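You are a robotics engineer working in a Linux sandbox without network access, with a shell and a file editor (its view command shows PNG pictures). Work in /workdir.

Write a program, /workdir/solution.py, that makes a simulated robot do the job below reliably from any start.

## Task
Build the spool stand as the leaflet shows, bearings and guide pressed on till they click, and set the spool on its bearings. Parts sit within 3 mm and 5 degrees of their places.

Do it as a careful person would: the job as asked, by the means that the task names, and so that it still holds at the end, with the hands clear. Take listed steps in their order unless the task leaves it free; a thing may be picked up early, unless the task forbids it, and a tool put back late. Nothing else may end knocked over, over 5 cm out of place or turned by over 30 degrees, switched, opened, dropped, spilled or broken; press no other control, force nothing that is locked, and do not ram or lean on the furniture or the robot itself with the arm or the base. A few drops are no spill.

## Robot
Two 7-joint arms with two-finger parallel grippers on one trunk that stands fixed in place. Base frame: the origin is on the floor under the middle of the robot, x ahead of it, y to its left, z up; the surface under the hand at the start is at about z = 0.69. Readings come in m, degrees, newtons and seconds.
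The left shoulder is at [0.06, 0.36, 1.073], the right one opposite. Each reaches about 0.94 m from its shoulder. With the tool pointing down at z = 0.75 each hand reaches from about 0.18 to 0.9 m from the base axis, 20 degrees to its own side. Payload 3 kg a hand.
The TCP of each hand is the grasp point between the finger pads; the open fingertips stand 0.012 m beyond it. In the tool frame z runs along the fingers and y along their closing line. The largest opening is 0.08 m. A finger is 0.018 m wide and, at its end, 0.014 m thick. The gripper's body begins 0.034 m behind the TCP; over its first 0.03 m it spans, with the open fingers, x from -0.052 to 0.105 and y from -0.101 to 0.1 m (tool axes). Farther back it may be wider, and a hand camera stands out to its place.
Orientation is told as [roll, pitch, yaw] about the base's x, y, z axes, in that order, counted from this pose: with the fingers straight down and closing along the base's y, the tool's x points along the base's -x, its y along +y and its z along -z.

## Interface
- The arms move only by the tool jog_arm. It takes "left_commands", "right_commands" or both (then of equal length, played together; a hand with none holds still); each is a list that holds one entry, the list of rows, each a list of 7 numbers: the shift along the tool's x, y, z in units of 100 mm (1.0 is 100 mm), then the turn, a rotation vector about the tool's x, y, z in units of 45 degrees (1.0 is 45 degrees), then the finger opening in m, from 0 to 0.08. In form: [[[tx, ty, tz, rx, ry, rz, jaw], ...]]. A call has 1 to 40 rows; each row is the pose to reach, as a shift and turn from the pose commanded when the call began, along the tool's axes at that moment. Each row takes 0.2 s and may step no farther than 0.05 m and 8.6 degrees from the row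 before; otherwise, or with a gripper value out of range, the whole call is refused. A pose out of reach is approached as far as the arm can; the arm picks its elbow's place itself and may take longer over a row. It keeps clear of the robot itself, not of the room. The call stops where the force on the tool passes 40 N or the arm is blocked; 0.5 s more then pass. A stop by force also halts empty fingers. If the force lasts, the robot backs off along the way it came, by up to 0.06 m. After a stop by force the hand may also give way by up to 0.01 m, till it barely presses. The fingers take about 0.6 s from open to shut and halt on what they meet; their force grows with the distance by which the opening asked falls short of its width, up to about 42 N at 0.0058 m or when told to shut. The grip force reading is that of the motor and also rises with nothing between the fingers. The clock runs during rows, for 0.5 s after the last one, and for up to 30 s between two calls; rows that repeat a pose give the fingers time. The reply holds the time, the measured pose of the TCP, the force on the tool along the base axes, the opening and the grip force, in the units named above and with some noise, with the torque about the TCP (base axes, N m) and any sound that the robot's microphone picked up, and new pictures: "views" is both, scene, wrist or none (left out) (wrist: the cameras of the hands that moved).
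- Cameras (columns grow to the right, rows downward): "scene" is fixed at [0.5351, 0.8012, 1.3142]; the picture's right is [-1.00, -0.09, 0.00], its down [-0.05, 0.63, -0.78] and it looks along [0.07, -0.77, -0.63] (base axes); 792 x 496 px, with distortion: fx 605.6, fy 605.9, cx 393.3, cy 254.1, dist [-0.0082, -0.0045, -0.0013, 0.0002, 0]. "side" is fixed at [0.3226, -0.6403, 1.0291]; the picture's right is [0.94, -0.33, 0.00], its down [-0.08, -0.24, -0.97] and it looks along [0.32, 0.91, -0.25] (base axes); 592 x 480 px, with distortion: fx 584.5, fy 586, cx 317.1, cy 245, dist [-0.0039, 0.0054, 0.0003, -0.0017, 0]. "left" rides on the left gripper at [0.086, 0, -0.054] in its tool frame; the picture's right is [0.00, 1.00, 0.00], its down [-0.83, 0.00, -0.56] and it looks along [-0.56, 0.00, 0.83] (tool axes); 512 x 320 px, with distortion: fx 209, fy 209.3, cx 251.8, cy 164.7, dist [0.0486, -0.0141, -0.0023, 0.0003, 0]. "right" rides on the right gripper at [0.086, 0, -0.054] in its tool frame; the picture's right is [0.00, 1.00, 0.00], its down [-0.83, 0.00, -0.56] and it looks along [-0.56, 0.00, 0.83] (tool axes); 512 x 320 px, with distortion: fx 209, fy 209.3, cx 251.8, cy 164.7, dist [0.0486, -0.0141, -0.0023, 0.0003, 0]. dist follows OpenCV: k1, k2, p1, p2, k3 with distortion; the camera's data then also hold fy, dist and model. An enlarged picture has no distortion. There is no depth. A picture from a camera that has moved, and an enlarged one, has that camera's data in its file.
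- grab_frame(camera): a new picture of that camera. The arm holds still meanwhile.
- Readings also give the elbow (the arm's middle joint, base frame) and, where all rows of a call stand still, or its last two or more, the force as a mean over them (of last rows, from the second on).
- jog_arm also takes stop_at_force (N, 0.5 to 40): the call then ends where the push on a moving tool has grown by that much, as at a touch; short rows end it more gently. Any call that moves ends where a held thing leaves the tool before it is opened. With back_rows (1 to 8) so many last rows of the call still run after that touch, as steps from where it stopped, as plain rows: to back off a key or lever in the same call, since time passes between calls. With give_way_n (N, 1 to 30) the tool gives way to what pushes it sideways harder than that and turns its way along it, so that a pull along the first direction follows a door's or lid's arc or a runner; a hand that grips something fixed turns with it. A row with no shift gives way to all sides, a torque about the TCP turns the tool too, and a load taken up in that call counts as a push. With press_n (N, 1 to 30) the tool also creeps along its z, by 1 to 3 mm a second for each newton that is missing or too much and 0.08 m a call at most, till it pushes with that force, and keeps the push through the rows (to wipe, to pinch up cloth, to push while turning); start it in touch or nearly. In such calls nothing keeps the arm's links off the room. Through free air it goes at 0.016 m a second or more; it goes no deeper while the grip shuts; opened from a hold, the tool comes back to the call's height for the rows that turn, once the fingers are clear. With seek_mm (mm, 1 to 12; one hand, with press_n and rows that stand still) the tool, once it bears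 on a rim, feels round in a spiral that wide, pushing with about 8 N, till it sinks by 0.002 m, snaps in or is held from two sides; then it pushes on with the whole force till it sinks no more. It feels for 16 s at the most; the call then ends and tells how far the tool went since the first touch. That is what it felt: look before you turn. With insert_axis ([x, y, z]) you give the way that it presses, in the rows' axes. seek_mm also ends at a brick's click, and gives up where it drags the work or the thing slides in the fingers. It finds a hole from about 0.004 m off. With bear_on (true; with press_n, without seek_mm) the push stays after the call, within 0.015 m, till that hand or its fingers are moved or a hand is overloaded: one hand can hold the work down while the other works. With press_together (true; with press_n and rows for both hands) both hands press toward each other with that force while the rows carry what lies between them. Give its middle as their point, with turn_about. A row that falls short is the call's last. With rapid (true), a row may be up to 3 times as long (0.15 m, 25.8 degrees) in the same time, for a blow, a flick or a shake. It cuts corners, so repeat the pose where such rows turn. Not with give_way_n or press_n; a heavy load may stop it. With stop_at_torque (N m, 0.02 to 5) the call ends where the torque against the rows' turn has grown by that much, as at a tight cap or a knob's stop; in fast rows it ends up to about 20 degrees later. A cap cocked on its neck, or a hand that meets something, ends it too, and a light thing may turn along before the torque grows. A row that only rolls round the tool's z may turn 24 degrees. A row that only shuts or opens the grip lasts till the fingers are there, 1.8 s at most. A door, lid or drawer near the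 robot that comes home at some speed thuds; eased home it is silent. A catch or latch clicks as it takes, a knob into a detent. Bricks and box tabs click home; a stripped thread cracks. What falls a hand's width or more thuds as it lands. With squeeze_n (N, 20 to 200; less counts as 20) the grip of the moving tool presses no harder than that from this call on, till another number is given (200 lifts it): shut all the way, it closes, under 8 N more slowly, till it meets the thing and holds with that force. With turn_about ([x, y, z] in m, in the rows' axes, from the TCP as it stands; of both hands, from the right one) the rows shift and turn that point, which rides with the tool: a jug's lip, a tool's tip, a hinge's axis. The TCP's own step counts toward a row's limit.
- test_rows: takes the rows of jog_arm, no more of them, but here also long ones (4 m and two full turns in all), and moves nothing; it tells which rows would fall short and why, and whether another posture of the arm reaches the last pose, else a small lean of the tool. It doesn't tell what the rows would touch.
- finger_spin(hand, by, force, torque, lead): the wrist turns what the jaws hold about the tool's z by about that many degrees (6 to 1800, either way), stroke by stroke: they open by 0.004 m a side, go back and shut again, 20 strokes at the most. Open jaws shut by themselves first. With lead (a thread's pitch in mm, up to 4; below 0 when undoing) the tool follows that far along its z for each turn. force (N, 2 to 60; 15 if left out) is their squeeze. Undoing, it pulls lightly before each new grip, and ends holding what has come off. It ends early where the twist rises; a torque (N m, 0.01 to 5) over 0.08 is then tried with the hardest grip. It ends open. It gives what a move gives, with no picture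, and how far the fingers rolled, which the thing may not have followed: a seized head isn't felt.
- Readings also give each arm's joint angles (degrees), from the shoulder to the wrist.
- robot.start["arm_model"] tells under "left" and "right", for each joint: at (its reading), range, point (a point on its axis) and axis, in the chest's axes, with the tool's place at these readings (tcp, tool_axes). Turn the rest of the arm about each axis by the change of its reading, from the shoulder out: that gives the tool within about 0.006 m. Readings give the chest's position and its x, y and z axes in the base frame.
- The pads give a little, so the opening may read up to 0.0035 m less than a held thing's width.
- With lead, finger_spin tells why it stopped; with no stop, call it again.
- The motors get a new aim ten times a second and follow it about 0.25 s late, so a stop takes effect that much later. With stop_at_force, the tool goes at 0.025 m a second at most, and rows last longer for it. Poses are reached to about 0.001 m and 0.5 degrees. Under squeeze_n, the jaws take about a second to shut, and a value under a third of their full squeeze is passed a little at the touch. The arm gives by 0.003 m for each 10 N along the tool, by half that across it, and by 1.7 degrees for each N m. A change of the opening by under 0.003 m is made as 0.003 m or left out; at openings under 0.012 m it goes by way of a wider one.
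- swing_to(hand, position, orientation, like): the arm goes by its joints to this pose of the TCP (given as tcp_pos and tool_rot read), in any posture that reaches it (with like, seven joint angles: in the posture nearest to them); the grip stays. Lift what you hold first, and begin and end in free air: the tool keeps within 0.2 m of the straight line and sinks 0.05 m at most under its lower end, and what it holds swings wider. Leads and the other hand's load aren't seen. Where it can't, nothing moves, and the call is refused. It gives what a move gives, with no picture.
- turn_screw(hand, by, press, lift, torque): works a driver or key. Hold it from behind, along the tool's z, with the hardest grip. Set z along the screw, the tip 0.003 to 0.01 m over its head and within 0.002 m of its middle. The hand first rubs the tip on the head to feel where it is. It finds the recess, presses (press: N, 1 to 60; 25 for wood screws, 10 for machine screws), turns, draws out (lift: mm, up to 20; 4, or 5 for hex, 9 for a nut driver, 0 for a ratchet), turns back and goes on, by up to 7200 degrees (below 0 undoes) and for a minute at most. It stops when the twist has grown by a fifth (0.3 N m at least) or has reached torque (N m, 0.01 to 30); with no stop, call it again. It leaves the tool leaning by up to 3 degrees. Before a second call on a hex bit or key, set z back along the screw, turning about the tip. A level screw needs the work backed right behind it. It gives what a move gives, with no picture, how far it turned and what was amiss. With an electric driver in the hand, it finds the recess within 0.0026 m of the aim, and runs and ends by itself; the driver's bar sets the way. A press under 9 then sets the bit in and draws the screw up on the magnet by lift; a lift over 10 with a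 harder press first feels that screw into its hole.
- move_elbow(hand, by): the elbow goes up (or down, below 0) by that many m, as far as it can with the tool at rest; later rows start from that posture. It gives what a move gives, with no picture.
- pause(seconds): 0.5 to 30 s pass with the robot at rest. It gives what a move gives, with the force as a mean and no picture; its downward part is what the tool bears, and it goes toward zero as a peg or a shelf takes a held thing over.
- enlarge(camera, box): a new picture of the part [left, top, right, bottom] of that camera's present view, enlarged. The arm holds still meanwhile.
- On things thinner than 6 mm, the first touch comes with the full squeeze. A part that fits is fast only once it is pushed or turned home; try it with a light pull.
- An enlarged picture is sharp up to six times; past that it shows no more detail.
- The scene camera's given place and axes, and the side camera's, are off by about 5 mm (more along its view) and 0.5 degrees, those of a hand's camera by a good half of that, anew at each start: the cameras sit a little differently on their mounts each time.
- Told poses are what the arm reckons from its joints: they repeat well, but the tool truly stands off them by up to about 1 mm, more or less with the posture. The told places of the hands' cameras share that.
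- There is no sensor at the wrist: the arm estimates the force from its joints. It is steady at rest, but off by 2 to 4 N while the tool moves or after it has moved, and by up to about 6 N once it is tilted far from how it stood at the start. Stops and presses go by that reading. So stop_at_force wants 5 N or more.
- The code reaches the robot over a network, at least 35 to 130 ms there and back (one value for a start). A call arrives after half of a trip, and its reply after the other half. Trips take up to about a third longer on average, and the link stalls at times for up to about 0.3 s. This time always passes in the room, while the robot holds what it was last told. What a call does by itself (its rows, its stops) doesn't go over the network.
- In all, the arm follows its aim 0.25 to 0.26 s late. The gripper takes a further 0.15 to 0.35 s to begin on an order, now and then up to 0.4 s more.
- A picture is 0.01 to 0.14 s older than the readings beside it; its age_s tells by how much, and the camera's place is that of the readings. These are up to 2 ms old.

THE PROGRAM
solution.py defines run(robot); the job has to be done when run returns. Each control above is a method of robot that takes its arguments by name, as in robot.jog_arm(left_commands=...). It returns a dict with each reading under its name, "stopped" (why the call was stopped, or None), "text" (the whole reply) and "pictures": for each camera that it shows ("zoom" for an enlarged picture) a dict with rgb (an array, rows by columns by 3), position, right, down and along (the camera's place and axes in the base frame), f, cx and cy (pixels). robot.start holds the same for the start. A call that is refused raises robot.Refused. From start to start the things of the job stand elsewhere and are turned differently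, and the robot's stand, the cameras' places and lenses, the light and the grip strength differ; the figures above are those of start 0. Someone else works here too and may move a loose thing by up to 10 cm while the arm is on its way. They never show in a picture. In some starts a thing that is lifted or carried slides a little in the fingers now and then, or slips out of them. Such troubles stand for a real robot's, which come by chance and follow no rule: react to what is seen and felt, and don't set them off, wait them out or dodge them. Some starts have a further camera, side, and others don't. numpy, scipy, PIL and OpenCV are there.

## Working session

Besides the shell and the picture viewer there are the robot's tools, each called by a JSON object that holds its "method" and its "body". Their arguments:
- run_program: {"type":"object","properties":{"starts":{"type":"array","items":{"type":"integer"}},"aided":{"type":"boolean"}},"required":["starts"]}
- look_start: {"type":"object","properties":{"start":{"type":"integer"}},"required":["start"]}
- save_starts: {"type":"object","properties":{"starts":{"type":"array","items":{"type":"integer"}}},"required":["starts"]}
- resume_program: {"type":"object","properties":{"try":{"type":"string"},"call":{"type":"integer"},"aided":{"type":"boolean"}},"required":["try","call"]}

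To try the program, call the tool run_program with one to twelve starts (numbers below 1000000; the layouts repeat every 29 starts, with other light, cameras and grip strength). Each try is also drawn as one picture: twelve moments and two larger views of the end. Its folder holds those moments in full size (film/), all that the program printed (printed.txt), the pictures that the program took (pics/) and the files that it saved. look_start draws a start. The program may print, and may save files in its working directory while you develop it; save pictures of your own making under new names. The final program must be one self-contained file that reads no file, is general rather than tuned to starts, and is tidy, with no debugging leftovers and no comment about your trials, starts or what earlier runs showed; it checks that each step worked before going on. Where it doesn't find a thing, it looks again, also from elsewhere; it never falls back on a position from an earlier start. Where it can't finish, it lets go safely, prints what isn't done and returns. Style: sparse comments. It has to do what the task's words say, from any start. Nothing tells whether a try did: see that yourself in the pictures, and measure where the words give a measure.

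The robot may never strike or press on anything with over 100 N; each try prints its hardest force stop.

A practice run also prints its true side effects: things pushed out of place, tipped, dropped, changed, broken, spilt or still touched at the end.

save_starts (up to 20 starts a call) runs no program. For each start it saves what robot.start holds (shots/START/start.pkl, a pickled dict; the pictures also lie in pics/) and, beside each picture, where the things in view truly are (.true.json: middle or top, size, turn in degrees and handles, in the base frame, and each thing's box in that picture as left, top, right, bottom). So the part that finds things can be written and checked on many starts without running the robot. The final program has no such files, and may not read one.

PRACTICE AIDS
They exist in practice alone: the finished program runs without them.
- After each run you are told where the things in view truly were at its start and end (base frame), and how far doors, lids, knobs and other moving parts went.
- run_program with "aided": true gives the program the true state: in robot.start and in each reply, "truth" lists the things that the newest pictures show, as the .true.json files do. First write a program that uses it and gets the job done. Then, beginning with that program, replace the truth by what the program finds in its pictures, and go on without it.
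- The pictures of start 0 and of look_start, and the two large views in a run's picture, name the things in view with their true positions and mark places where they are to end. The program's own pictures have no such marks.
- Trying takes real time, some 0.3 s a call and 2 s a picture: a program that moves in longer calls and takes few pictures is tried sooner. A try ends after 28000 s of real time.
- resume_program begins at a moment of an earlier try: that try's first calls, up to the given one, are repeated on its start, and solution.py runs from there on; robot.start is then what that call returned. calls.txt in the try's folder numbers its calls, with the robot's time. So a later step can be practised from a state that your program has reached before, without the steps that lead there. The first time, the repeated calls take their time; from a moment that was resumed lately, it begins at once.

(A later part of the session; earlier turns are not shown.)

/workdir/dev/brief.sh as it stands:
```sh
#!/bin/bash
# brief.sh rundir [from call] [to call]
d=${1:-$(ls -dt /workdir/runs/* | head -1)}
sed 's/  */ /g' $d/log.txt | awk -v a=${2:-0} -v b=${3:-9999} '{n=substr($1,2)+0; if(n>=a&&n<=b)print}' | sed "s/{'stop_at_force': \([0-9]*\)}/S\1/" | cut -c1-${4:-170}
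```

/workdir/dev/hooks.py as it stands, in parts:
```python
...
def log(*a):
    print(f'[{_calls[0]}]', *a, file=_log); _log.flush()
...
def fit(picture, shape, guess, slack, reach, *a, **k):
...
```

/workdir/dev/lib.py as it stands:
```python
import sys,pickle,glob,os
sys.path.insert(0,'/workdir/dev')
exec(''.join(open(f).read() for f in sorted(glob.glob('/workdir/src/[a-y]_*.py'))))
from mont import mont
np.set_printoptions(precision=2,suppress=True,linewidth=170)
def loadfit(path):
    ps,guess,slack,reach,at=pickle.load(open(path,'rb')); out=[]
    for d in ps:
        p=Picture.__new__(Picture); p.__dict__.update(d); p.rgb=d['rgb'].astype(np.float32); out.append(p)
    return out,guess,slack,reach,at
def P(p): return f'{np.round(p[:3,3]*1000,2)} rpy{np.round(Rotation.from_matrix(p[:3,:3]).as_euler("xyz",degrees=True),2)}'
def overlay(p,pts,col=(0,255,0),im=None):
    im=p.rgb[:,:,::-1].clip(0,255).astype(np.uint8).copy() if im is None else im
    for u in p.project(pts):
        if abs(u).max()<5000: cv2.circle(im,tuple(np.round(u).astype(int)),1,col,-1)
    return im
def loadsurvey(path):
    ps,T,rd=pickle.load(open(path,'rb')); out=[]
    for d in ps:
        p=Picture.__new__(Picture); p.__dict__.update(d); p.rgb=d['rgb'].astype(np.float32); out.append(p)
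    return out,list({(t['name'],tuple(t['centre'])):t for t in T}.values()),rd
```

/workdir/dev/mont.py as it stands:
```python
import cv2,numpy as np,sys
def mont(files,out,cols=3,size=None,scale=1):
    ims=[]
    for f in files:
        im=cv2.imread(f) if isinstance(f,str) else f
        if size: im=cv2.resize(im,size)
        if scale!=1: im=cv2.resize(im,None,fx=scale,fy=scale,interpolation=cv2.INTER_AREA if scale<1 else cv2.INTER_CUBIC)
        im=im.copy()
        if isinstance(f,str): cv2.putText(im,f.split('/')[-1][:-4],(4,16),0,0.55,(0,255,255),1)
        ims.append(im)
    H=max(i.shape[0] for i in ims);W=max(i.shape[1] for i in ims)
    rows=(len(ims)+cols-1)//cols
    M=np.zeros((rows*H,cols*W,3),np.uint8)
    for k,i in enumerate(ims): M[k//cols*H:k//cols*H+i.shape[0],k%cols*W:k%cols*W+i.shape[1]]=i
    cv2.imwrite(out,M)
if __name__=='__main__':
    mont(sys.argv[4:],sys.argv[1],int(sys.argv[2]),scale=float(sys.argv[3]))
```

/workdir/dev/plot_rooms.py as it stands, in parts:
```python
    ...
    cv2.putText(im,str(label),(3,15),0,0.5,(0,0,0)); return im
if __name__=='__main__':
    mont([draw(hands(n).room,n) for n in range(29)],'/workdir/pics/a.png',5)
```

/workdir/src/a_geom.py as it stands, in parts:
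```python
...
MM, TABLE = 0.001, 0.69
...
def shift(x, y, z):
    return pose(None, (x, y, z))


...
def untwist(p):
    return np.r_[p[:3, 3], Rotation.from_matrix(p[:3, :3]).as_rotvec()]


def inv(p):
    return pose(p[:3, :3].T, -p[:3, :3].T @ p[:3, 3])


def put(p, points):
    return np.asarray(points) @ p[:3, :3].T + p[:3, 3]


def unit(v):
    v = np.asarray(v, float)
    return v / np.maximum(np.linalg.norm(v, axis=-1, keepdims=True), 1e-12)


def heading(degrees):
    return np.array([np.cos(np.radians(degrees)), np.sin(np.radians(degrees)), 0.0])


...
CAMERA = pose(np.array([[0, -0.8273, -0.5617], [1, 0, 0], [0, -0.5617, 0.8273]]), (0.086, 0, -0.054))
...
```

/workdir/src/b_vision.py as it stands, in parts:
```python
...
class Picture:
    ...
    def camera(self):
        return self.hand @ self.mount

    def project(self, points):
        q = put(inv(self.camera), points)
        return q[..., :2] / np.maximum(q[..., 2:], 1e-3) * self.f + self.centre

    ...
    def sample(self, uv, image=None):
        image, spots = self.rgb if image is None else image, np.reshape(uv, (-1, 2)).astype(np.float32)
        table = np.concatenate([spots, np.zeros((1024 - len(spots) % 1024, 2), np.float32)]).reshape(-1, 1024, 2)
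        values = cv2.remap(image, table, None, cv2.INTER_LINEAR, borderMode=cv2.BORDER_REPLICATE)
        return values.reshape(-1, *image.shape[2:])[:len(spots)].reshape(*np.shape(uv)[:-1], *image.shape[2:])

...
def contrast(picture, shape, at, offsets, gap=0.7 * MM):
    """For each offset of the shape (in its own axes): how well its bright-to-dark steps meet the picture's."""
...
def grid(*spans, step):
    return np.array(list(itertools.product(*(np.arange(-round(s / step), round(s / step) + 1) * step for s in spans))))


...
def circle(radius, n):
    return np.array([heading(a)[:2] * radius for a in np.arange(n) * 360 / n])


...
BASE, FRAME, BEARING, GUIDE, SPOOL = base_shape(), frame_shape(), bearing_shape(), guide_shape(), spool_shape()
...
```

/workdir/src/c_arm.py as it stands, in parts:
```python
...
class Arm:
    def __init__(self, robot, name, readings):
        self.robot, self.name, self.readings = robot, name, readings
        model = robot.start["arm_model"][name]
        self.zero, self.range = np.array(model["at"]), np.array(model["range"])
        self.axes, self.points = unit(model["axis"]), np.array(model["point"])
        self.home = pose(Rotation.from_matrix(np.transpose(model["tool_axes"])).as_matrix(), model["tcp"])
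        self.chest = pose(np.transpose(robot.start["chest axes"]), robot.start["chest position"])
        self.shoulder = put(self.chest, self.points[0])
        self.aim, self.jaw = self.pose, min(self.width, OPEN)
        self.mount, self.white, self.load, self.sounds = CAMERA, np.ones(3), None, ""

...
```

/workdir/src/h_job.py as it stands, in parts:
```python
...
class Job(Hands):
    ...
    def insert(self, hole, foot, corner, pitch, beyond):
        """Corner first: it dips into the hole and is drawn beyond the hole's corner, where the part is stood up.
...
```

View /tmp/m.png

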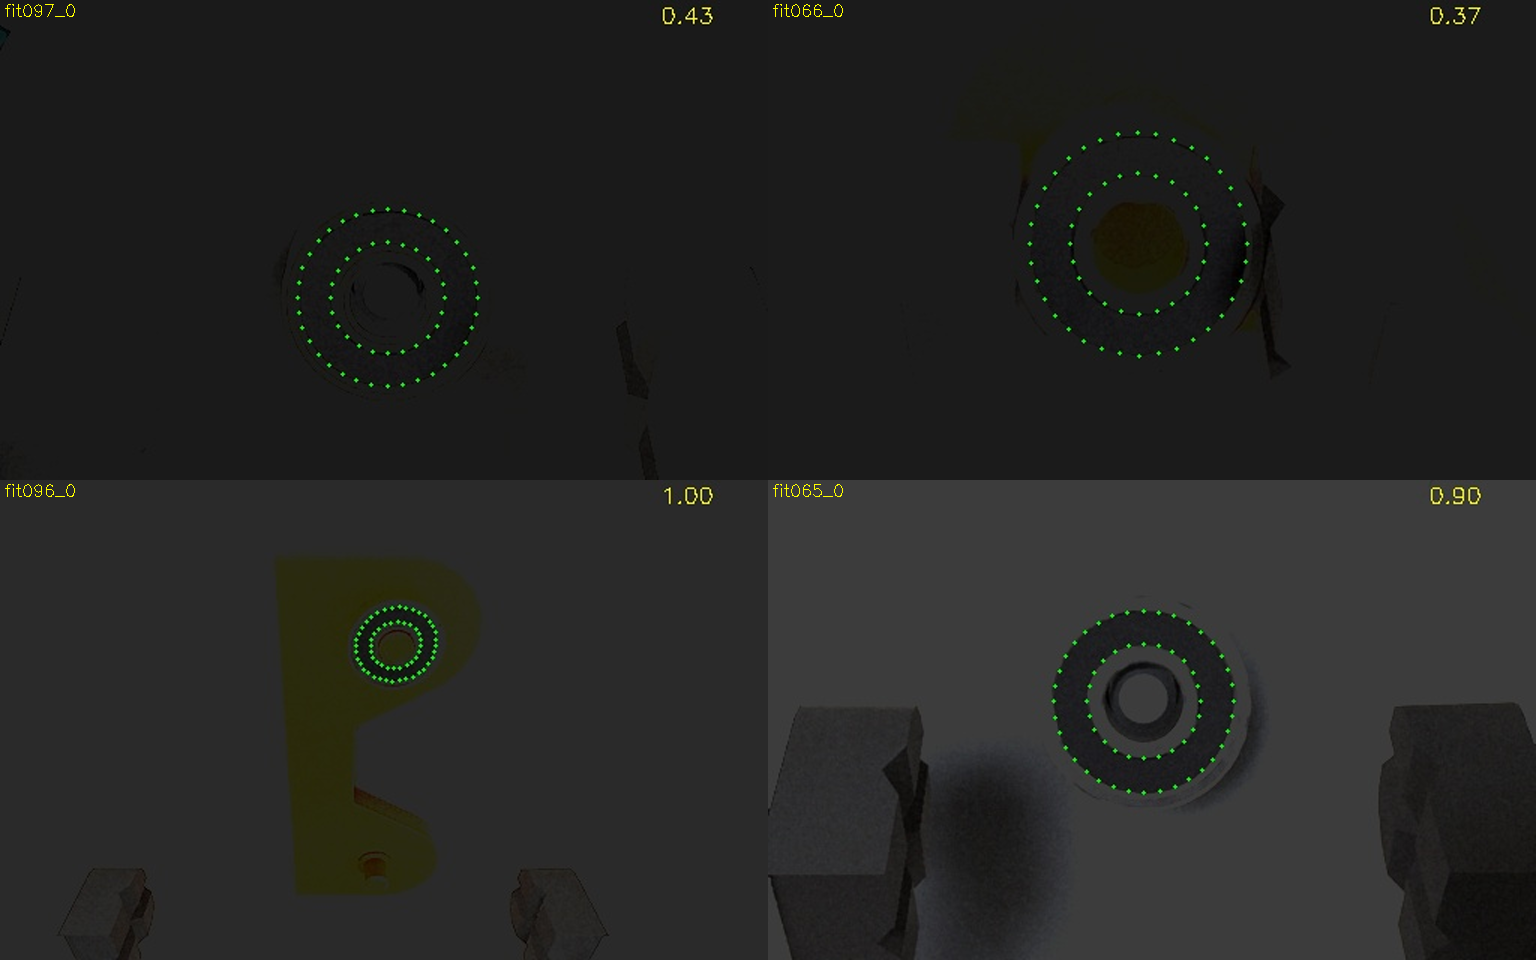

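```bash
cd /workdir; ls runs/025_start2/pics | tail -8; ls runs/025_start0/pics | tail -12; dev/brief.sh runs/025_start2 | tail -32; dev/brief.sh runs/025_start0 | grep -n -B6 -A6 fit66
```

```text
253_zoom.json
253_zoom.png
255_zoom.json
255_zoom.png
257_zoom.json
257_zoom.png
259_zoom.json
259_zoom.png
253_zoom.json
253_zoom.png
256_zoom.json
256_zoom.png
259_zoom.json
259_zoom.png
262_zoom.json
262_zoom.png
264_zoom.json
264_zoom.png
267_zoom.json
267_zoom.png
[206] fit87 blue share 0.75 [655.11 134.98 706. ] rpy[ 0. 0. 119.89] moved [ 1.02 -4.18 0. ] [ 0. 0. -0.11]
[206] fit88 blue share 0.66 [655.17 134.88 706. ] rpy[ 0. 0. -60.1] moved [-0.91 4.19 0. ] [ 0. 0. -0.1]
[206] fit89 blue share 0.76 [652.77 133.89 706. ] rpy[ 0. 0. 119.91] moved [ 1.25 -1.61 0. ] [ 0. 0. -0.09]
[206] fit90 blue share 0.68 [652.76 133.89 706. ] rpy[ 0. 0. -60.1] moved [-1.26 1.6 0. ] [ 0. 0. -0.1]
[207] fit91 blue share 0.69 [655.54 135.81 706. ] rpy[ 0. 0. 119.88] moved [ 0.28 -3.36 0. ] [ 0. 0. -0.02]
[207] fit92 blue share 0.59 [655.52 135.85 706. ] rpy[ 0. 0. -60.11] moved [-0.33 3.36 0. ] [ 0. 0. -0.02]
[207] fit93 orange share 0.96 [682.46 610.99 694. ] rpy[ 0. 0. 103.51] moved [ 0.75 -0.85 0. ] [0. 0. 1.51]
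[207] fit94 orange share 0.00 [681.78 610.08 694. ] rpy[ 0. 0. 102.] moved [0. 0. 0.] [0. 0. 0.]
[208] jog r t=513.9 [ 419. -479.8 1019.8] [-0.2 0.1 0.1] F [-1.8 1.4 0.8] w 0.0795 q [-18 153 -9] 
[208] ROOM spool[ 754 -287]12 cradle[ 754 -287]12 leaflet[884 -60]9 base[656 136]120 frame[682 611]104 guide[ 544 -216]-98 bearing[571 -3]-98 bearing[563 -56]-98 bearing[
[208] >> bearing_gaps frame
[209] jog l t=521.0 [671.6 608.6 751.9] [ -0.2 0.2 103.5] F [-0.6 -1.9 -0.3] w 0.08 q [-13 98 70] 
[210] fit95 orange share 0.95 [684.05 612.77 693.53] rpy[ 0.03 0.07 103.64] moved [ 1.35 -1.96 -0.47] [0.03 0.07 0.13]
[210] fit96 None share 1.00 [666.77 565.29 705.33] rpy[ 0.03 0.07 103.64] moved [-0.08 -0.01 1.04] [0. 0. 0.]
[210] << bearing_gaps [-0.76, None]
[210] >> fetch_bearing
[210] >> pick left bearing 0.04 
[211] jog l t=522.2 [671.8 608.1 778.6] [ -0.2 0.2 103.5] F [ 1.1 -2.5 -0.3] w 0.08 q [-14 99 70] 
[212] jog l t=530.7 [572.3 -3. 739.8] [ 0.3 0.2 37.3] F [-0.9 -1.7 1. ] w 0.04 q [ 1 106 73] 
[213] !! pick the bearing is not where it was
[213] >> pick left bearing 0.04 
[214] jog l t=532.8 [564.6 -55.7 739.7] [ 0.3 0.2 37.3] F [ 1. -0.6 0.8] w 0.04 q [ 1 99 77] 
[215] !! pick the bearing is not where it was
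[215] >> pick left bearing 0.04 
[216] jog l t=534.9 [ 557.2 -108. 739.9] [ 0.3 0.2 37.3] F [-0.8 -0.7 1. ] w 0.04 q [ 1 91 81] 
[217] !! pick the bearing is not where it was
[217] >> pick left bearing 0.04 
[218] jog l t=537.7 [ 553.3 -158.7 739.5] [ 0.1 30.3 22.3] F [ 1.3 -1.6 1.7] w 0.04 q [18 60 55] 
[219] fit97 None share 0.43 [ 554.03 -157.98 709. ] rpy[ 0. 0. -98.] moved [-0.23 0.2 0. ] [0. 0. 0.]
[219] !! pick the bearing is not where it was
[219] !! fetch_bearing no loose bearing is to be had
[219] !! build_side no loose bearing is to be had
333-[197] << lower [-0.99]
334-[198] jog l t=421.7 [546.5 -45.6 711. ] [ 0. 36.5 125.9] F [-2.9 -1. 0.3] w 0.0212 q [ 51 111 88] 
335-[199] jog l t=423.5 [546.1 -46.3 741.1] [ 0. 36.5 125.9] F [-1.5 -0.9 -0.9] w 0.0212 q [ 52 113 88] 
336-[199] >> set_bearing frame 
337-[200] jog l t=431.4 [755.8 516.9 726.5] [ 0.1 36.8 164.4] F [-1.5 1.4 0.1] w 0.0212 q [24 93 76] 
338-[200] >> see_load left
339:[201] fit66 None share 0.37 [760.25 515.56 725.37] rpy[ -2.3 -0.06 -105.71] moved [-0.84 1.2 3.55] [-2.47 -0. 0. ]
340-[201] !! see_load the bearing does not sit as it should in the left hand
341-[201] !! set_bearing the bearing does not sit as it should in the left hand
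342-[201] !! build_side the bearing does not sit as it should in the left hand
343-[201] >> recover
344-[202] jog l t=433.4 [755.7 517.1 746.4] [ 0.1 36.8 164.3] F [-0.9 1.1 -0.1] w 0.0212 q [23 95 78] 
345-[203] jog r t=435.0 [ 420. -480.2 1019.6] [ 0.1 -0.1 0. ] F [-0.3 -0.3 1.3] w 0.0798 q [ 0 153 -18] 
```

```bash
cd /workdir; ls runs/025_start0/pics/*.png | tr '\n' ' ' | sed 's/runs.025_start0.pics.//g' | cut -c1-1200; grep -n "enlarge" runs/025_start0/calls.txt | sed -n '38,50p'; python3 - <<'E'
import sys; sys.path.insert(0,'dev')
from mont import mont
import glob
a=sorted(glob.glob('runs/025_start0/pics/*_zoom.png')); b=sorted(glob.glob('runs/025_start2/pics/*_zoom.png'))
mont(b[-4:]+a[-8:],'/tmp/m.png',4,scale=0.9)
E
```

```text
000_left.png 000_right.png 000_scene.png 000_side.png 003_zoom.png 006_zoom.png 009_zoom.png 012_zoom.png 015_zoom.png 016_zoom.png 018_zoom.png 024_zoom.png 038_zoom.png 053_zoom.png 063_zoom.png 064_zoom.png 065_zoom.png 069_zoom.png 073_zoom.png 081_zoom.png 082_zoom.png 097_zoom.png 104_zoom.png 105_zoom.png 119_zoom.png 124_zoom.png 131_zoom.png 141_zoom.png 151_zoom.png 152_zoom.png 158_zoom.png 159_zoom.png 164_zoom.png 165_zoom.png 172_zoom.png 181_zoom.png 184_zoom.png 191_zoom.png 192_zoom.png 206_zoom.png 217_zoom.png 218_zoom.png 219_zoom.png 222_zoom.png 226_zoom.png 228_zoom.png 230_zoom.png 233_zoom.png 240_zoom.png 251_zoom.png 252_zoom.png 253_zoom.png 256_zoom.png 259_zoom.png 262_zoom.png 264_zoom.png 267_zoom.png 
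181:181 382.9 s enlarge
182:182 384.0 s enlarge
185:185 397.6 s enlarge
188:188 404.9 s enlarge
190:190 407.0 s enlarge
192:192 409.1 s enlarge
195:195 417.1 s enlarge
201:201 431.5 s enlarge
211:211 458.2 s enlarge
212:212 458.3 s enlarge
213:213 459.3 s enlarge
216:216 474.0 s enlarge
219:219 481.4 s enlarge
```

View /tmp/m.png

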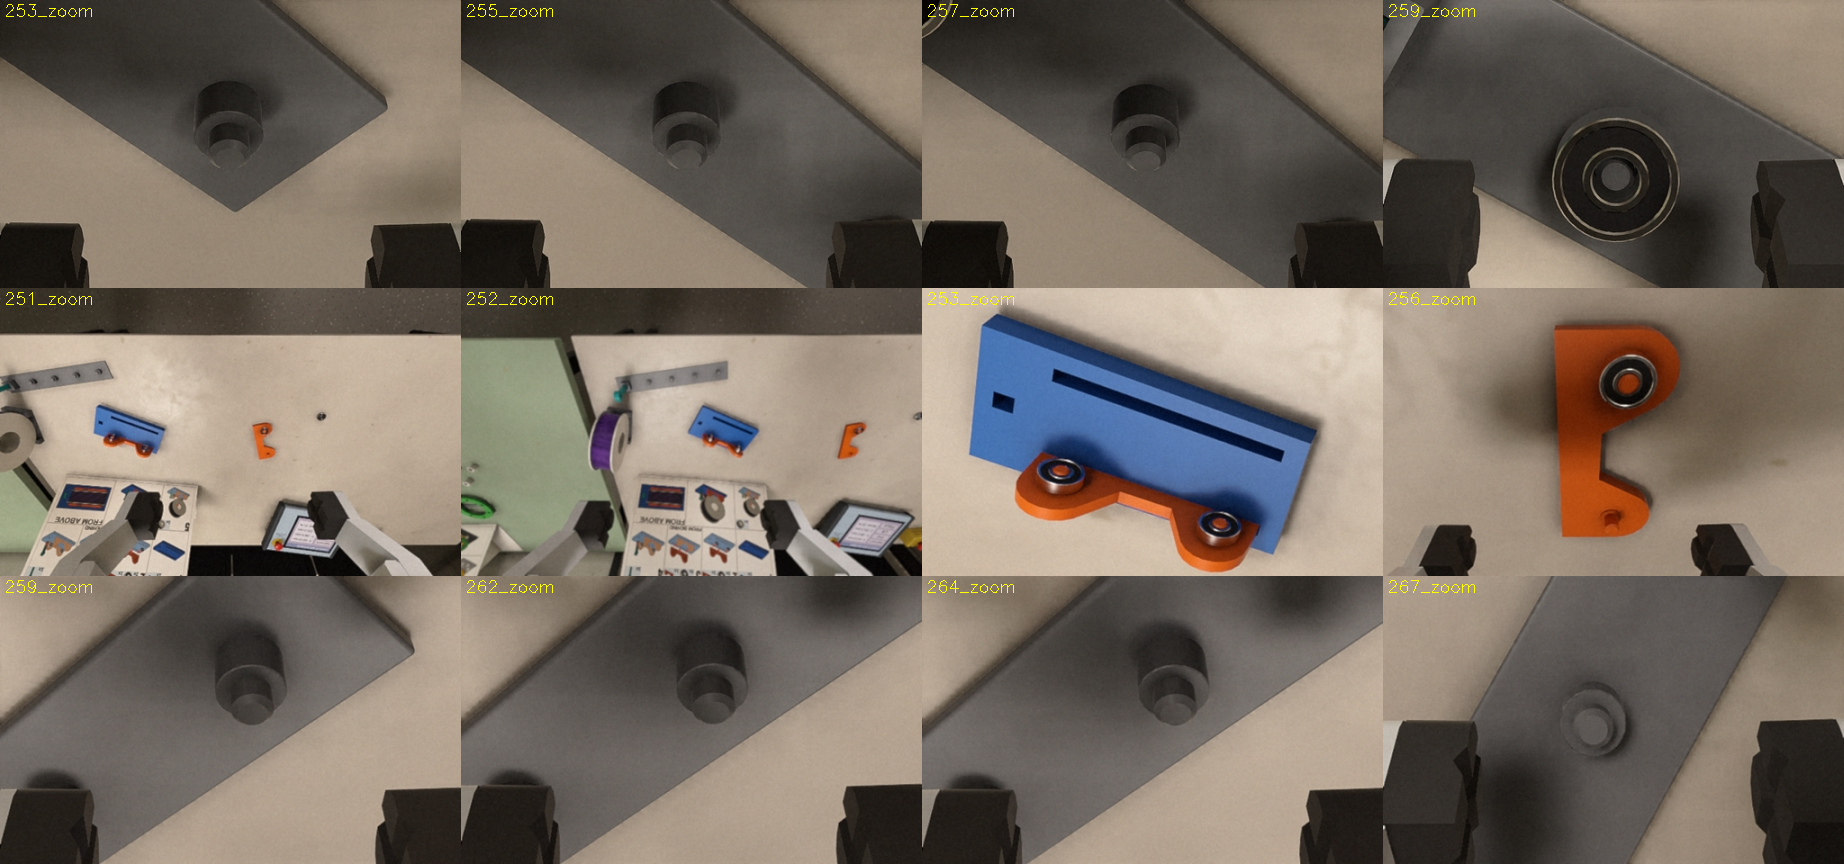

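```bash
cd /workdir/dev; cat > t_bear.py <<'E'
from lib import *
import json,re
def dataset(pattern='/workdir/runs/02[0-9]_*'):
    out=[]
    for run in sorted(glob.glob(pattern)):
        js={f:json.load(open(f)) for f in glob.glob(run+'/pics/*_zoom.json')}
        for l in open(run+'/log.txt'):
            m=re.match(r'\[(\d+)\] fit(\d+) None share ([\d.]+)',l)
            if not m: continue
            ps,guess,slack,reach,at=loadfit(f'{run}/fit{int(m[2]):03d}.pkl'); p=ps[0]
            f=min(js,key=lambda f:abs(js[f]['f']-p.f)+abs(js[f]['cx']-p.centre[0])+abs(js[f]['cy']-p.centre[1])+1000*np.linalg.norm(np.array(js[f]['position'])-(p.hand@CAMERA)[:3,3]))
            p.rgb=cv2.imread(f[:-4]+'png')[:,:,::-1].astype(np.float32)
            out.append((run.split('/')[-1]+':'+m[2],p,guess,slack,at,float(m[3])))
    return out
def polar(p,at,R=np.arange(2,13,0.05)*MM):
    pts=np.array([heading(a) for a in range(0,360,3)])[:,None]*R[None,:,None]+(0,0,-0.0003)
    return p.sample(p.project(put(at,pts)))
if __name__=='__main__':
    D=dataset(); print(len(D)); ims=[]
    for n,p,g,s,at,sh in D:
        if n[:3] in('025',):
            im=(polar(p,at)[:,:,::-1]*1.6).clip(0,255).astype(np.uint8).copy()
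            v=unit(put(inv(at),p.camera[:3,3]))
            cv2.putText(im,f'{n[4:]} {sh} {np.degrees(np.arccos(v[2])):.0f}',(0,10),0,0.4,(0,255,255))
            for r in (5.86,9.31): im[-8:,int((r-2)/0.05)]=(0,255,0)
            ims.append(im)
    mont(ims,'/tmp/m.png',7)
E
python3 t_bear.py
```

```text
Traceback (most recent call last):
  File "/workdir/dev/t_bear.py", line 19, in <module>
    D=dataset(); print(len(D)); ims=[]
  File "/workdir/dev/t_bear.py", line 7, in dataset
    for l in open(run+'/log.txt'):
             ~~~~^^^^^^^^^^^^^^^^
FileNotFoundError: [Errno 2] No such file or directory: '/workdir/runs/022_start1/log.txt'
```

View /tmp/m.png

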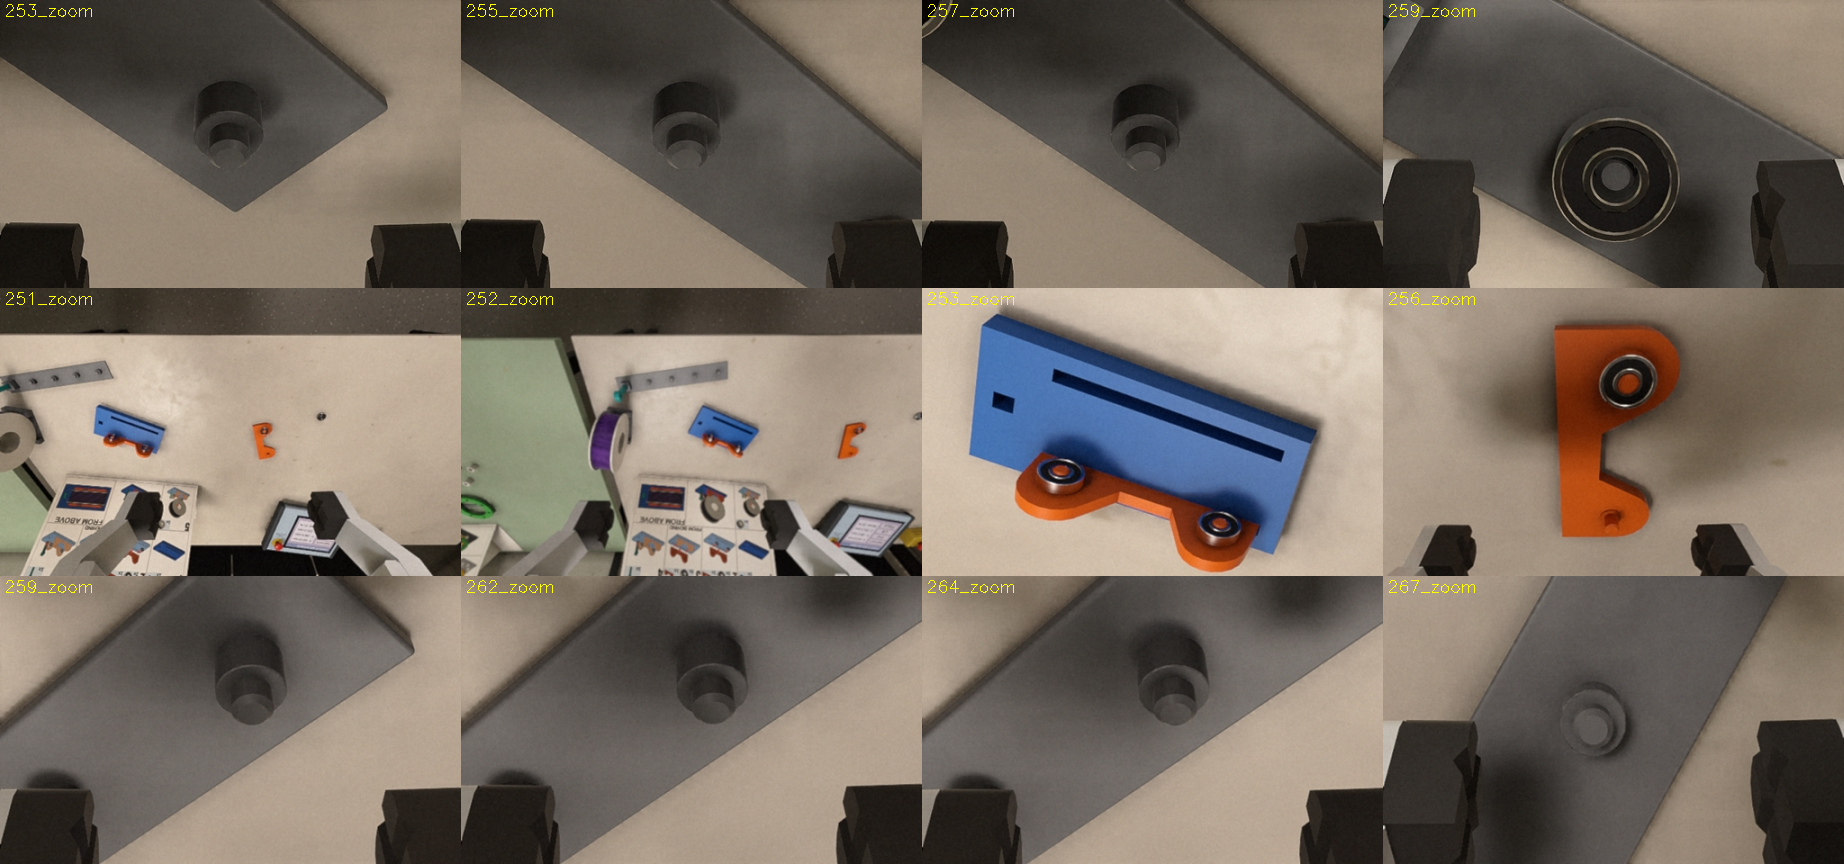

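```bash
cd /workdir/dev; sed -i "s#        js={f:json#        if not os.path.exists(run+'/log.txt'): continue\n        js={f:json#" t_bear.py; python3 t_bear.py && cp /tmp/m.png /tmp/m2.png
```

```text
54
```

View /tmp/m2.png

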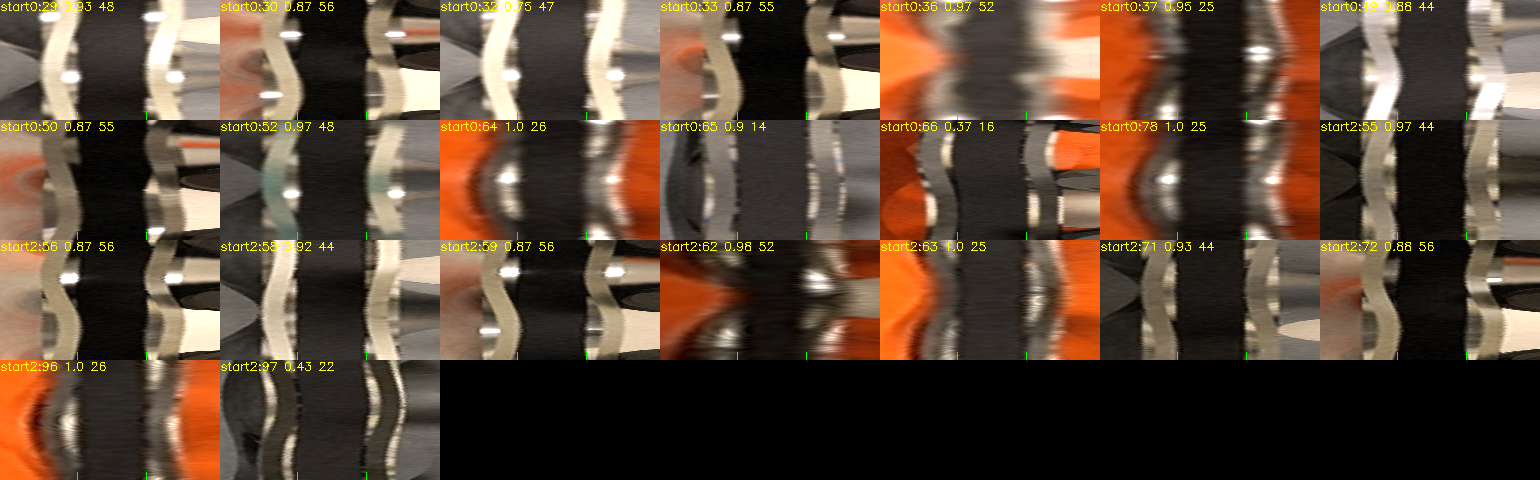

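```bash
cd /workdir/dev; cat > t_bear2.py <<'E'
from t_bear import *
def fb(picture, guess, spans, slack, lim=0.45):
    offsets = grid(*spans, step=0.6 * MM)
    score = contrast(picture, BEARING, guess, offsets)
    at, plain = guess @ shift(*offsets[score > score.max() - 0.04].mean(0)), copy.copy(picture)
    light = np.log(cv2.GaussianBlur(picture.rgb.mean(-1), None, 0.7) + 6)
    seal = np.median(picture.sample(picture.project(put(at, np.c_[circle(0.0076, 24), np.zeros(24)])), light))
    plain.rgb, plain.hidden = np.dstack([20 + 200 * abs(light - seal).clip(0, lim)] * 3).astype(np.float32), 0 * picture.hidden
    return (*fit(plain, BEARING, at, slack, 0.0015),score.max())
for n,p,g,s,at,sh in dataset():
    s=np.array(s); spans=np.where(s[:3]>0.0005,0.003,0)
    out=''
    for lim in (0.3,0.5,0.8):
        a,sh2,sc=fb(p,at,spans,s,lim); out+=f' | {sh2:.2f} {untwist(inv(at)@a)[:3]*1000}'
    print(n,'gap ' if s[0]<0.0005 else 'hand' if s[2]>0 else 'peg ',sh,f'sc {sc:.2f}',out)
E
python3 t_bear2.py | cut -c1-140
```

```text
021_start1:28 hand 0.72 sc 1.00  | 0.58 [-1.71  1.14 -2.18] | 0.62 [-1.33  0.96 -1.76] | 0.78 [-0.97  0.77 -1.34]
021_start1:29 hand 0.9 sc 1.00  | 0.75 [-0.03 -0.96 -0.73] | 0.73 [-0.05 -0.95 -0.71] | 0.70 [-0.05 -0.9  -0.67]
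021_start1:30 hand 0.88 sc 1.00  | 0.40 [-0.03 -0.91 -0.73] | 0.65 [-0.02 -0.8  -0.56] | 0.75 [-0.02 -0.72 -0.51]
021_start1:32 hand 0.73 sc 1.00  | 0.60 [-1.84  1.34 -2.42] | 0.62 [-1.35  1.02 -1.79] | 0.78 [-0.95  0.77 -1.29]
021_start1:33 hand 0.94 sc 1.00  | 0.77 [-0.02 -1.   -0.75] | 0.77 [-0.02 -1.02 -0.75] | 0.75 [-0.02 -0.84 -0.62]
021_start1:34 hand 0.88 sc 1.00  | 0.63 [0.08 0.78 0.57] | 0.68 [0.06 0.28 0.2 ] | 0.78 [0.06 0.36 0.24]
023_start1:54 hand 0.82 sc 1.00  | 0.72 [-0.58  0.85 -1.02] | 0.78 [-0.43  0.61 -0.73] | 0.85 [-0.24  0.36 -0.42]
023_start1:55 hand 0.53 sc 0.99  | 0.30 [ 0.34  0.08 -0.27] | 0.63 [-0.05  3.28  3.22] | 0.78 [0.   2.81 2.72]
023_start1:56 hand 0.86 sc 1.00  | 0.52 [-0.05  1.12  0.8 ] | 0.60 [-0.06  0.77  0.56] | 0.65 [-0.03  0.42  0.29]
023_start1:58 hand 0.77 sc 1.00  | 0.53 [-1.36  0.93 -1.35] | 0.60 [-1.03  0.78 -1.06] | 0.68 [-0.84  0.68 -0.92]
023_start1:59 hand 0.58 sc 1.00  | 0.70 [-0.2  -0.85 -0.51] | 0.75 [-0.21 -0.82 -0.43] | 0.73 [-0.21 -0.72 -0.34]
023_start1:60 hand 0.87 sc 1.00  | 0.55 [-0.03  0.91  0.61] | 0.67 [-0.02  0.24  0.16] | 0.70 [-0.01  0.27  0.18]
023_start1:70 hand 0.8 sc 1.00  | 0.63 [-0.91  1.15 -1.39] | 0.77 [-0.69  0.86 -1.03] | 0.87 [-0.4   0.51 -0.59]
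023_start1:71 hand 0.9 sc 1.00  | 0.37 [ 0.02 -0.97 -0.69] | 0.60 [-0.09 -0.04  0.01] | 0.78 [-0.05 -0.5  -0.34]
023_start1:72 hand 0.88 sc 1.00  | 0.33 [0.06 0.11 0.09] | 0.73 [-0.02 -0.36 -0.2 ] | 0.75 [-0.01 -0.46 -0.31]
023_start1:74 hand 0.98 sc 1.00  | 0.50 [ 0.52 -0.59 -0.56] | 0.82 [ 0.24 -0.32 -0.34] | 0.93 [ 0.06 -0.09 -0.11]
023_start1:75 hand 0.86 sc 1.00  | 0.50 [-0.05  0.11  0.03] | 0.62 [ 0.01 -0.58 -0.21] | 0.77 [-0.01  0.05  0.02]
023_start1:76 hand 0.73 sc 1.00  | 0.20 [0.07 2.55 0.81] | 0.45 [0.15 3.24 1.  ] | 0.80 [0.17 3.35 1.16]
023_start1:78 hand 0.72 sc 1.00  | 0.27 [0.04 2.72 0.88] | 0.65 [0.16 3.68 1.21] | 0.80 [0.17 3.54 1.25]
024_start1:66 peg  0.95 sc 1.00  | 0.67 [ 0.07 -0.02  0.  ] | 0.82 [ 0.08 -0.    0.  ] | 0.92 [0.06 0.01 0.  ]
024_start1:67 hand 0.92 sc 1.00  | 0.57 [-0.01 -0.73 -0.52] | 0.67 [-0.01 -0.6  -0.44] | 0.75 [-0.02 -0.53 -0.38]
024_start1:69 peg  0.92 sc 1.00  | 0.53 [ 0.08 -0.19  0.  ] | 0.70 [ 0.07 -0.05  0.  ] | 0.88 [0.05 0.01 0.  ]
024_start1:70 hand 0.88 sc 1.00  | 0.33 [ 0.14 -0.08 -0.01] | 0.62 [0.15 0.38 0.33] | 0.75 [0.08 0.46 0.37]
024_start1:73 gap  1.0 sc 1.00  | 0.68 [ 0.27 -0.11 -0.78] | 0.87 [ 0.22  0.04 -0.58] | 1.00 [ 0.04  0.   -0.16]
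024_start1:74 gap  0.95 sc 0.99  | 0.45 [ 0.06 -0.07  0.61] | 0.50 [ 0.08 -0.08  0.39] | 0.78 [ 0.09 -0.04  0.02]
024_start1:83 peg  0.9 sc 1.00  | 0.62 [ 0.07 -0.12  0.  ] | 0.78 [ 0.06 -0.02  0.  ] | 0.92 [0.04 0.02 0.  ]
024_start1:84 hand 0.8 sc 1.00  | 0.48 [-0.04  0.16  0.15] | 0.67 [-0.04  0.29  0.24] | 0.80 [-0.02  0.16  0.12]
024_start1:86 peg  0.97 sc 0.94  | 0.83 [-0.02 -0.07  0.  ] | 0.92 [-0.   -0.04  0.  ] | 0.97 [-0.   -0.01  0.  ]
024_start1:87 hand 0.82 sc 0.98  | 0.28 [-0.03 -0.14  0.03] | 0.67 [-0.02 -0.36 -1.  ] | 0.75 [ 0.01 -0.09 -0.24]
024_start1:90 gap  0.98 sc 1.00  | 0.75 [ 0.5   0.1  -1.02] | 0.85 [ 0.37  0.1  -0.84] | 0.97 [ 0.13  0.04 -0.36]
024_start1:91 gap  0.97 sc 0.84  | 0.73 [0.1 0.  0.2] | 0.92 [0.08 0.01 0.01] | 0.90 [ 0.02  0.07 -0.07]
025_start0:29 peg  0.93 sc 1.00  | 0.37 [0.18 0.11 0.  ] | 0.77 [0.09 0.   0.  ] | 0.90 [0.07 0.   0.  ]
025_start0:30 hand 0.87 sc 1.00  | 0.55 [ 0.06 -0.85 -0.58] | 0.57 [ 0.01 -0.62 -0.41] | 0.73 [ 0.03 -0.68 -0.45]
025_start0:32 peg  0.75 sc 1.00  | 0.65 [0.13 0.   0.  ] | 0.90 [0.1 0.  0. ] | 0.95 [0.1 0.  0. ]
025_start0:33 hand 0.87 sc 1.00  | 0.67 [-0.03 -0.85 -0.58] | 0.73 [-0.04 -0.64 -0.44] | 0.73 [-0.03 -0.61 -0.41]
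025_start0:36 gap  0.97 sc 0.96  | 0.82 [-0.1   0.03  0.07] | 0.85 [-0.1  -0.01 -0.03] | 0.97 [-0.06 -0.   -0.07]
025_start0:37 gap  0.95 sc 0.99  | 0.57 [-0.06 -0.03 -0.95] | 0.68 [-0.24  0.03 -0.95] | 0.90 [-0.19  0.06 -0.72]
025_start0:49 peg  0.88 sc 1.00  | 0.87 [0.04 0.01 0.  ] | 0.85 [0.03 0.   0.  ] | 0.82 [ 0.02 -0.01  0.  ]
025_start0:50 hand 0.87 sc 1.00  | 0.65 [-0.08  0.01 -0.02] | 0.73 [-0.03 -0.32 -0.25] | 0.75 [-0.01 -0.34 -0.26]
025_start0:52 peg  0.97 sc 1.00  | 0.77 [-0.05  0.01  0.  ] | 0.88 [-0.  0.  0.] | 0.93 [ 0.02 -0.    0.  ]
025_start0:64 gap  1.0 sc 0.99  | 0.55 [ 0.1   0.19 -0.35] | 0.73 [ 0.2   0.12 -0.6 ] | 0.90 [ 0.16  0.05 -0.58]
025_start0:65 peg  0.9 sc 0.96  | 0.97 [-0.    0.01  0.  ] | 0.95 [0.   0.01 0.  ] | 0.85 [0.01 0.02 0.  ]
025_start0:66 hand 0.37 sc 0.94  | 0.82 [-0.01  0.    0.53] | 0.82 [-0.03 -0.11  0.06] | 0.80 [-0.05 -0.04  0.31]
025_start0:78 gap  1.0 sc 1.00  | 0.42 [-0.   -0.03 -0.89] | 0.75 [ 0.16  0.09 -0.69] | 0.92 [ 0.18  0.06 -0.69]
025_start2:55 peg  0.97 sc 1.00  | 0.65 [ 0.11 -0.02  0.  ] | 0.68 [ 0.05 -0.03  0.  ] | 0.73 [ 0.04 -0.03  0.  ]
025_start2:56 hand 0.87 sc 1.00  | 0.60 [ 0.06 -0.36 -0.25] | 0.72 [ 0.01 -0.61 -0.4 ] | 0.75 [-0.   -0.57 -0.37]
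025_start2:58 peg  0.92 sc 1.00  | 0.57 [-0.04  0.06  0.  ] | 0.73 [0.01 0.04 0.  ] | 0.90 [0.01 0.04 0.  ]
025_start2:59 hand 0.87 sc 1.00  | 0.38 [0.02 1.01 0.54] | 0.68 [0.01 0.56 0.35] | 0.85 [-0.02  0.13  0.11]
025_start2:62 gap  0.98 sc 0.99  | 0.57 [-0.1  -0.09  0.26] | 0.75 [-0.1  -0.1   0.09] | 0.93 [-0.09 -0.1  -0.04]
025_start2:63 gap  1.0 sc 0.89  | 0.98 [-0.23  0.08 -0.75] | 1.00 [-0.18  0.05 -0.66] | 0.88 [-0.06  0.03 -0.32]
025_start2:71 peg  0.93 sc 1.00  | 0.80 [ 0.01 -0.05  0.  ] | 0.88 [0.   0.01 0.  ] | 0.93 [ 0.01 -0.01  0.  ]
025_start2:72 hand 0.88 sc 1.00  | 0.67 [ 0.07 -0.18 -0.15] | 0.72 [ 0.02 -0.67 -0.45] | 0.80 [ 0.01 -0.68 -0.46]
025_start2:96 gap  1.0 sc 0.93  | 0.98 [ 0.1   0.01 -0.6 ] | 1.00 [ 0.04 -0.01 -0.42] | 0.92 [-0.04 -0.02 -0.18]
025_start2:97 peg  0.43 sc 0.69  | 0.80 [-0.15  0.14  0.  ] | 0.92 [-0.14  0.14  0.  ] | 0.92 [-0.16  0.16  0.  ]
```

```bash
cd /workdir; grep -h -B3 -A4 "fell short" runs/025_start*/log.txt | sed 's/  */ /g' | cut -c1-420 | head -40; cat runs/0*/log.txt | grep -o " | .*\|[0-9]\] *[a-z{][a-z' ].*" | grep -v "fit\|share" | sed 's/[0-9.-]\+/N/g' | sort | uniq -c | sort -rn | cut -c1-330 | head -20
```

```text
[182] jog l t=437.7 [668.1 568.4 730.1] [ -0.1 -0.1 -30. ] F [ 0.5 -2.3 3.1] w 0.0123 q [ 14 101 -36] 
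[182] >> lower left 34 0.001
[183] jog l t=444.4 [670.5 569.4 717.7] [ 0.4 -0.3 -29.9] F [-7.9 -4.9 33.5] w 0.0123 q [ 13 100 -36] HEARD {'heard': 'snap'} {'stop_at_force': 34} heard: snap
[183] !! lower the left arm fell short
[183] !! press the left arm fell short
[183] !! build_side the left arm fell short
[183] >> recover
[184] jog l t=446.8 [671.4 569.9 717.9] [ 0.4 -0.3 -29.9] F [-0.4 -2.5 2.5] w 0.024 q [ 13 100 -36] 
[185] jog l t=448.7 [668.5 568.4 761.3] [ -0.1 -0.2 -29.9] F [-1.1 -3. -0.2] w 0.024 q [ 15 103 -37] 
[186] jog r t=450.5 [ 418.8 -479.5 1019.7] [ 0. -0.1 -0.3] F [-2.2 3.7 -0.5] w 0.0297 q [-21 153 -8] 
[186] >> look_round
[187] jog l t=451.4 [668.5 568.3 761.3] [ -0.1 -0.2 -29.9] F [-1.1 -3.1 0.1] w 0.024 q [ 15 103 -37] 
[188] jog l t=458.2 [ 520.9 239.9 1046.3] [-0.3 0.5 -0.1] F [-0.1 -0.9 -0.2] w 0.08 q [ 25 134 9] 
[188] !! look_round the left arm fell short
[188] !! recover the left arm fell short
[188] >> recover
[189] jog r t=460.1 [ 418.8 -479.5 1019.7] [ 0. -0.1 -0.3] F [-1.2 3.3 -0.4] w 0.0297 q [-21 153 -8] 
[189] >> look_round
[190] jog l t=462.1 [ 520. 320.2 1060.5] [ 0.1 0.2 -0.1] F [ 0.5 -2.9 1.5] w 0.08 q [ 19 135 0] 
     11 N]     jog l t=N [N N N] [N, N, N] F [N, N, N] w N  left joints allow a turn about the tool's z of: [N, N]
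     10 N]     jog l t=N [N N N] [N, N, N] F [N, N, N] w N  left joints allow a turn about the tool's z of: [N, N] | stops so far: N, the hardest at N N
      8 N]     jog l t=N [N N N] [ N  N N] F [ N  N N] w N q [ N N  N]  
      8 N]     jog l t=N [N N N] [  N   N N] F [ N N  N] w N q [ N N N]  
      7 N]     jog l t=N [N N N] [ N  N N] F [ N  N N] w N  
      6 N] off N N N N
      6 N]     jog l t=N [ N  N N] [N N  N] F [N  N N] w N q [  N N  N]  
      5 N] dip N
      5 N]     jog r t=N [ N N N] [ N  N N] F [N N N] w N  
      5 N]     jog l t=N [N N N] [N  N N] F [N N N] w N q [ N N  N]  
      5 N]     jog l t=N [N N N] [ N  N N] F [N N N] w N q [ N N  N]  
      5 N]     jog l t=N [N N N] [ N  N N] F [N N N] w N q [  N N  N]  
      4 N] rpy[N  N N]
      4 N]     jog r t=N [ N N N] [N N N] F [ N N  N] w N  
      4 N]     jog r t=N [ N N N] [ N N  N] F [ N N  N] w N  
      4 N]     jog l t=N [N N N] [N  N N] F [ N  N N] w N q [N N N]  
      4 N]     jog l t=N [N N N] [N  N N] F [ N  N N] w N q [ N N  N]  
      4 N]     jog l t=N [N N N] [N  N  N] F [ N  N N] w N  
      4 N]     jog l t=N [N N N] [ N  N N] F [ N  N N ] w N q [ N N  N]  
      4 N]     jog l t=N [N N N] [ N   N N] F [ N N N] w N q [ N N N]  
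```

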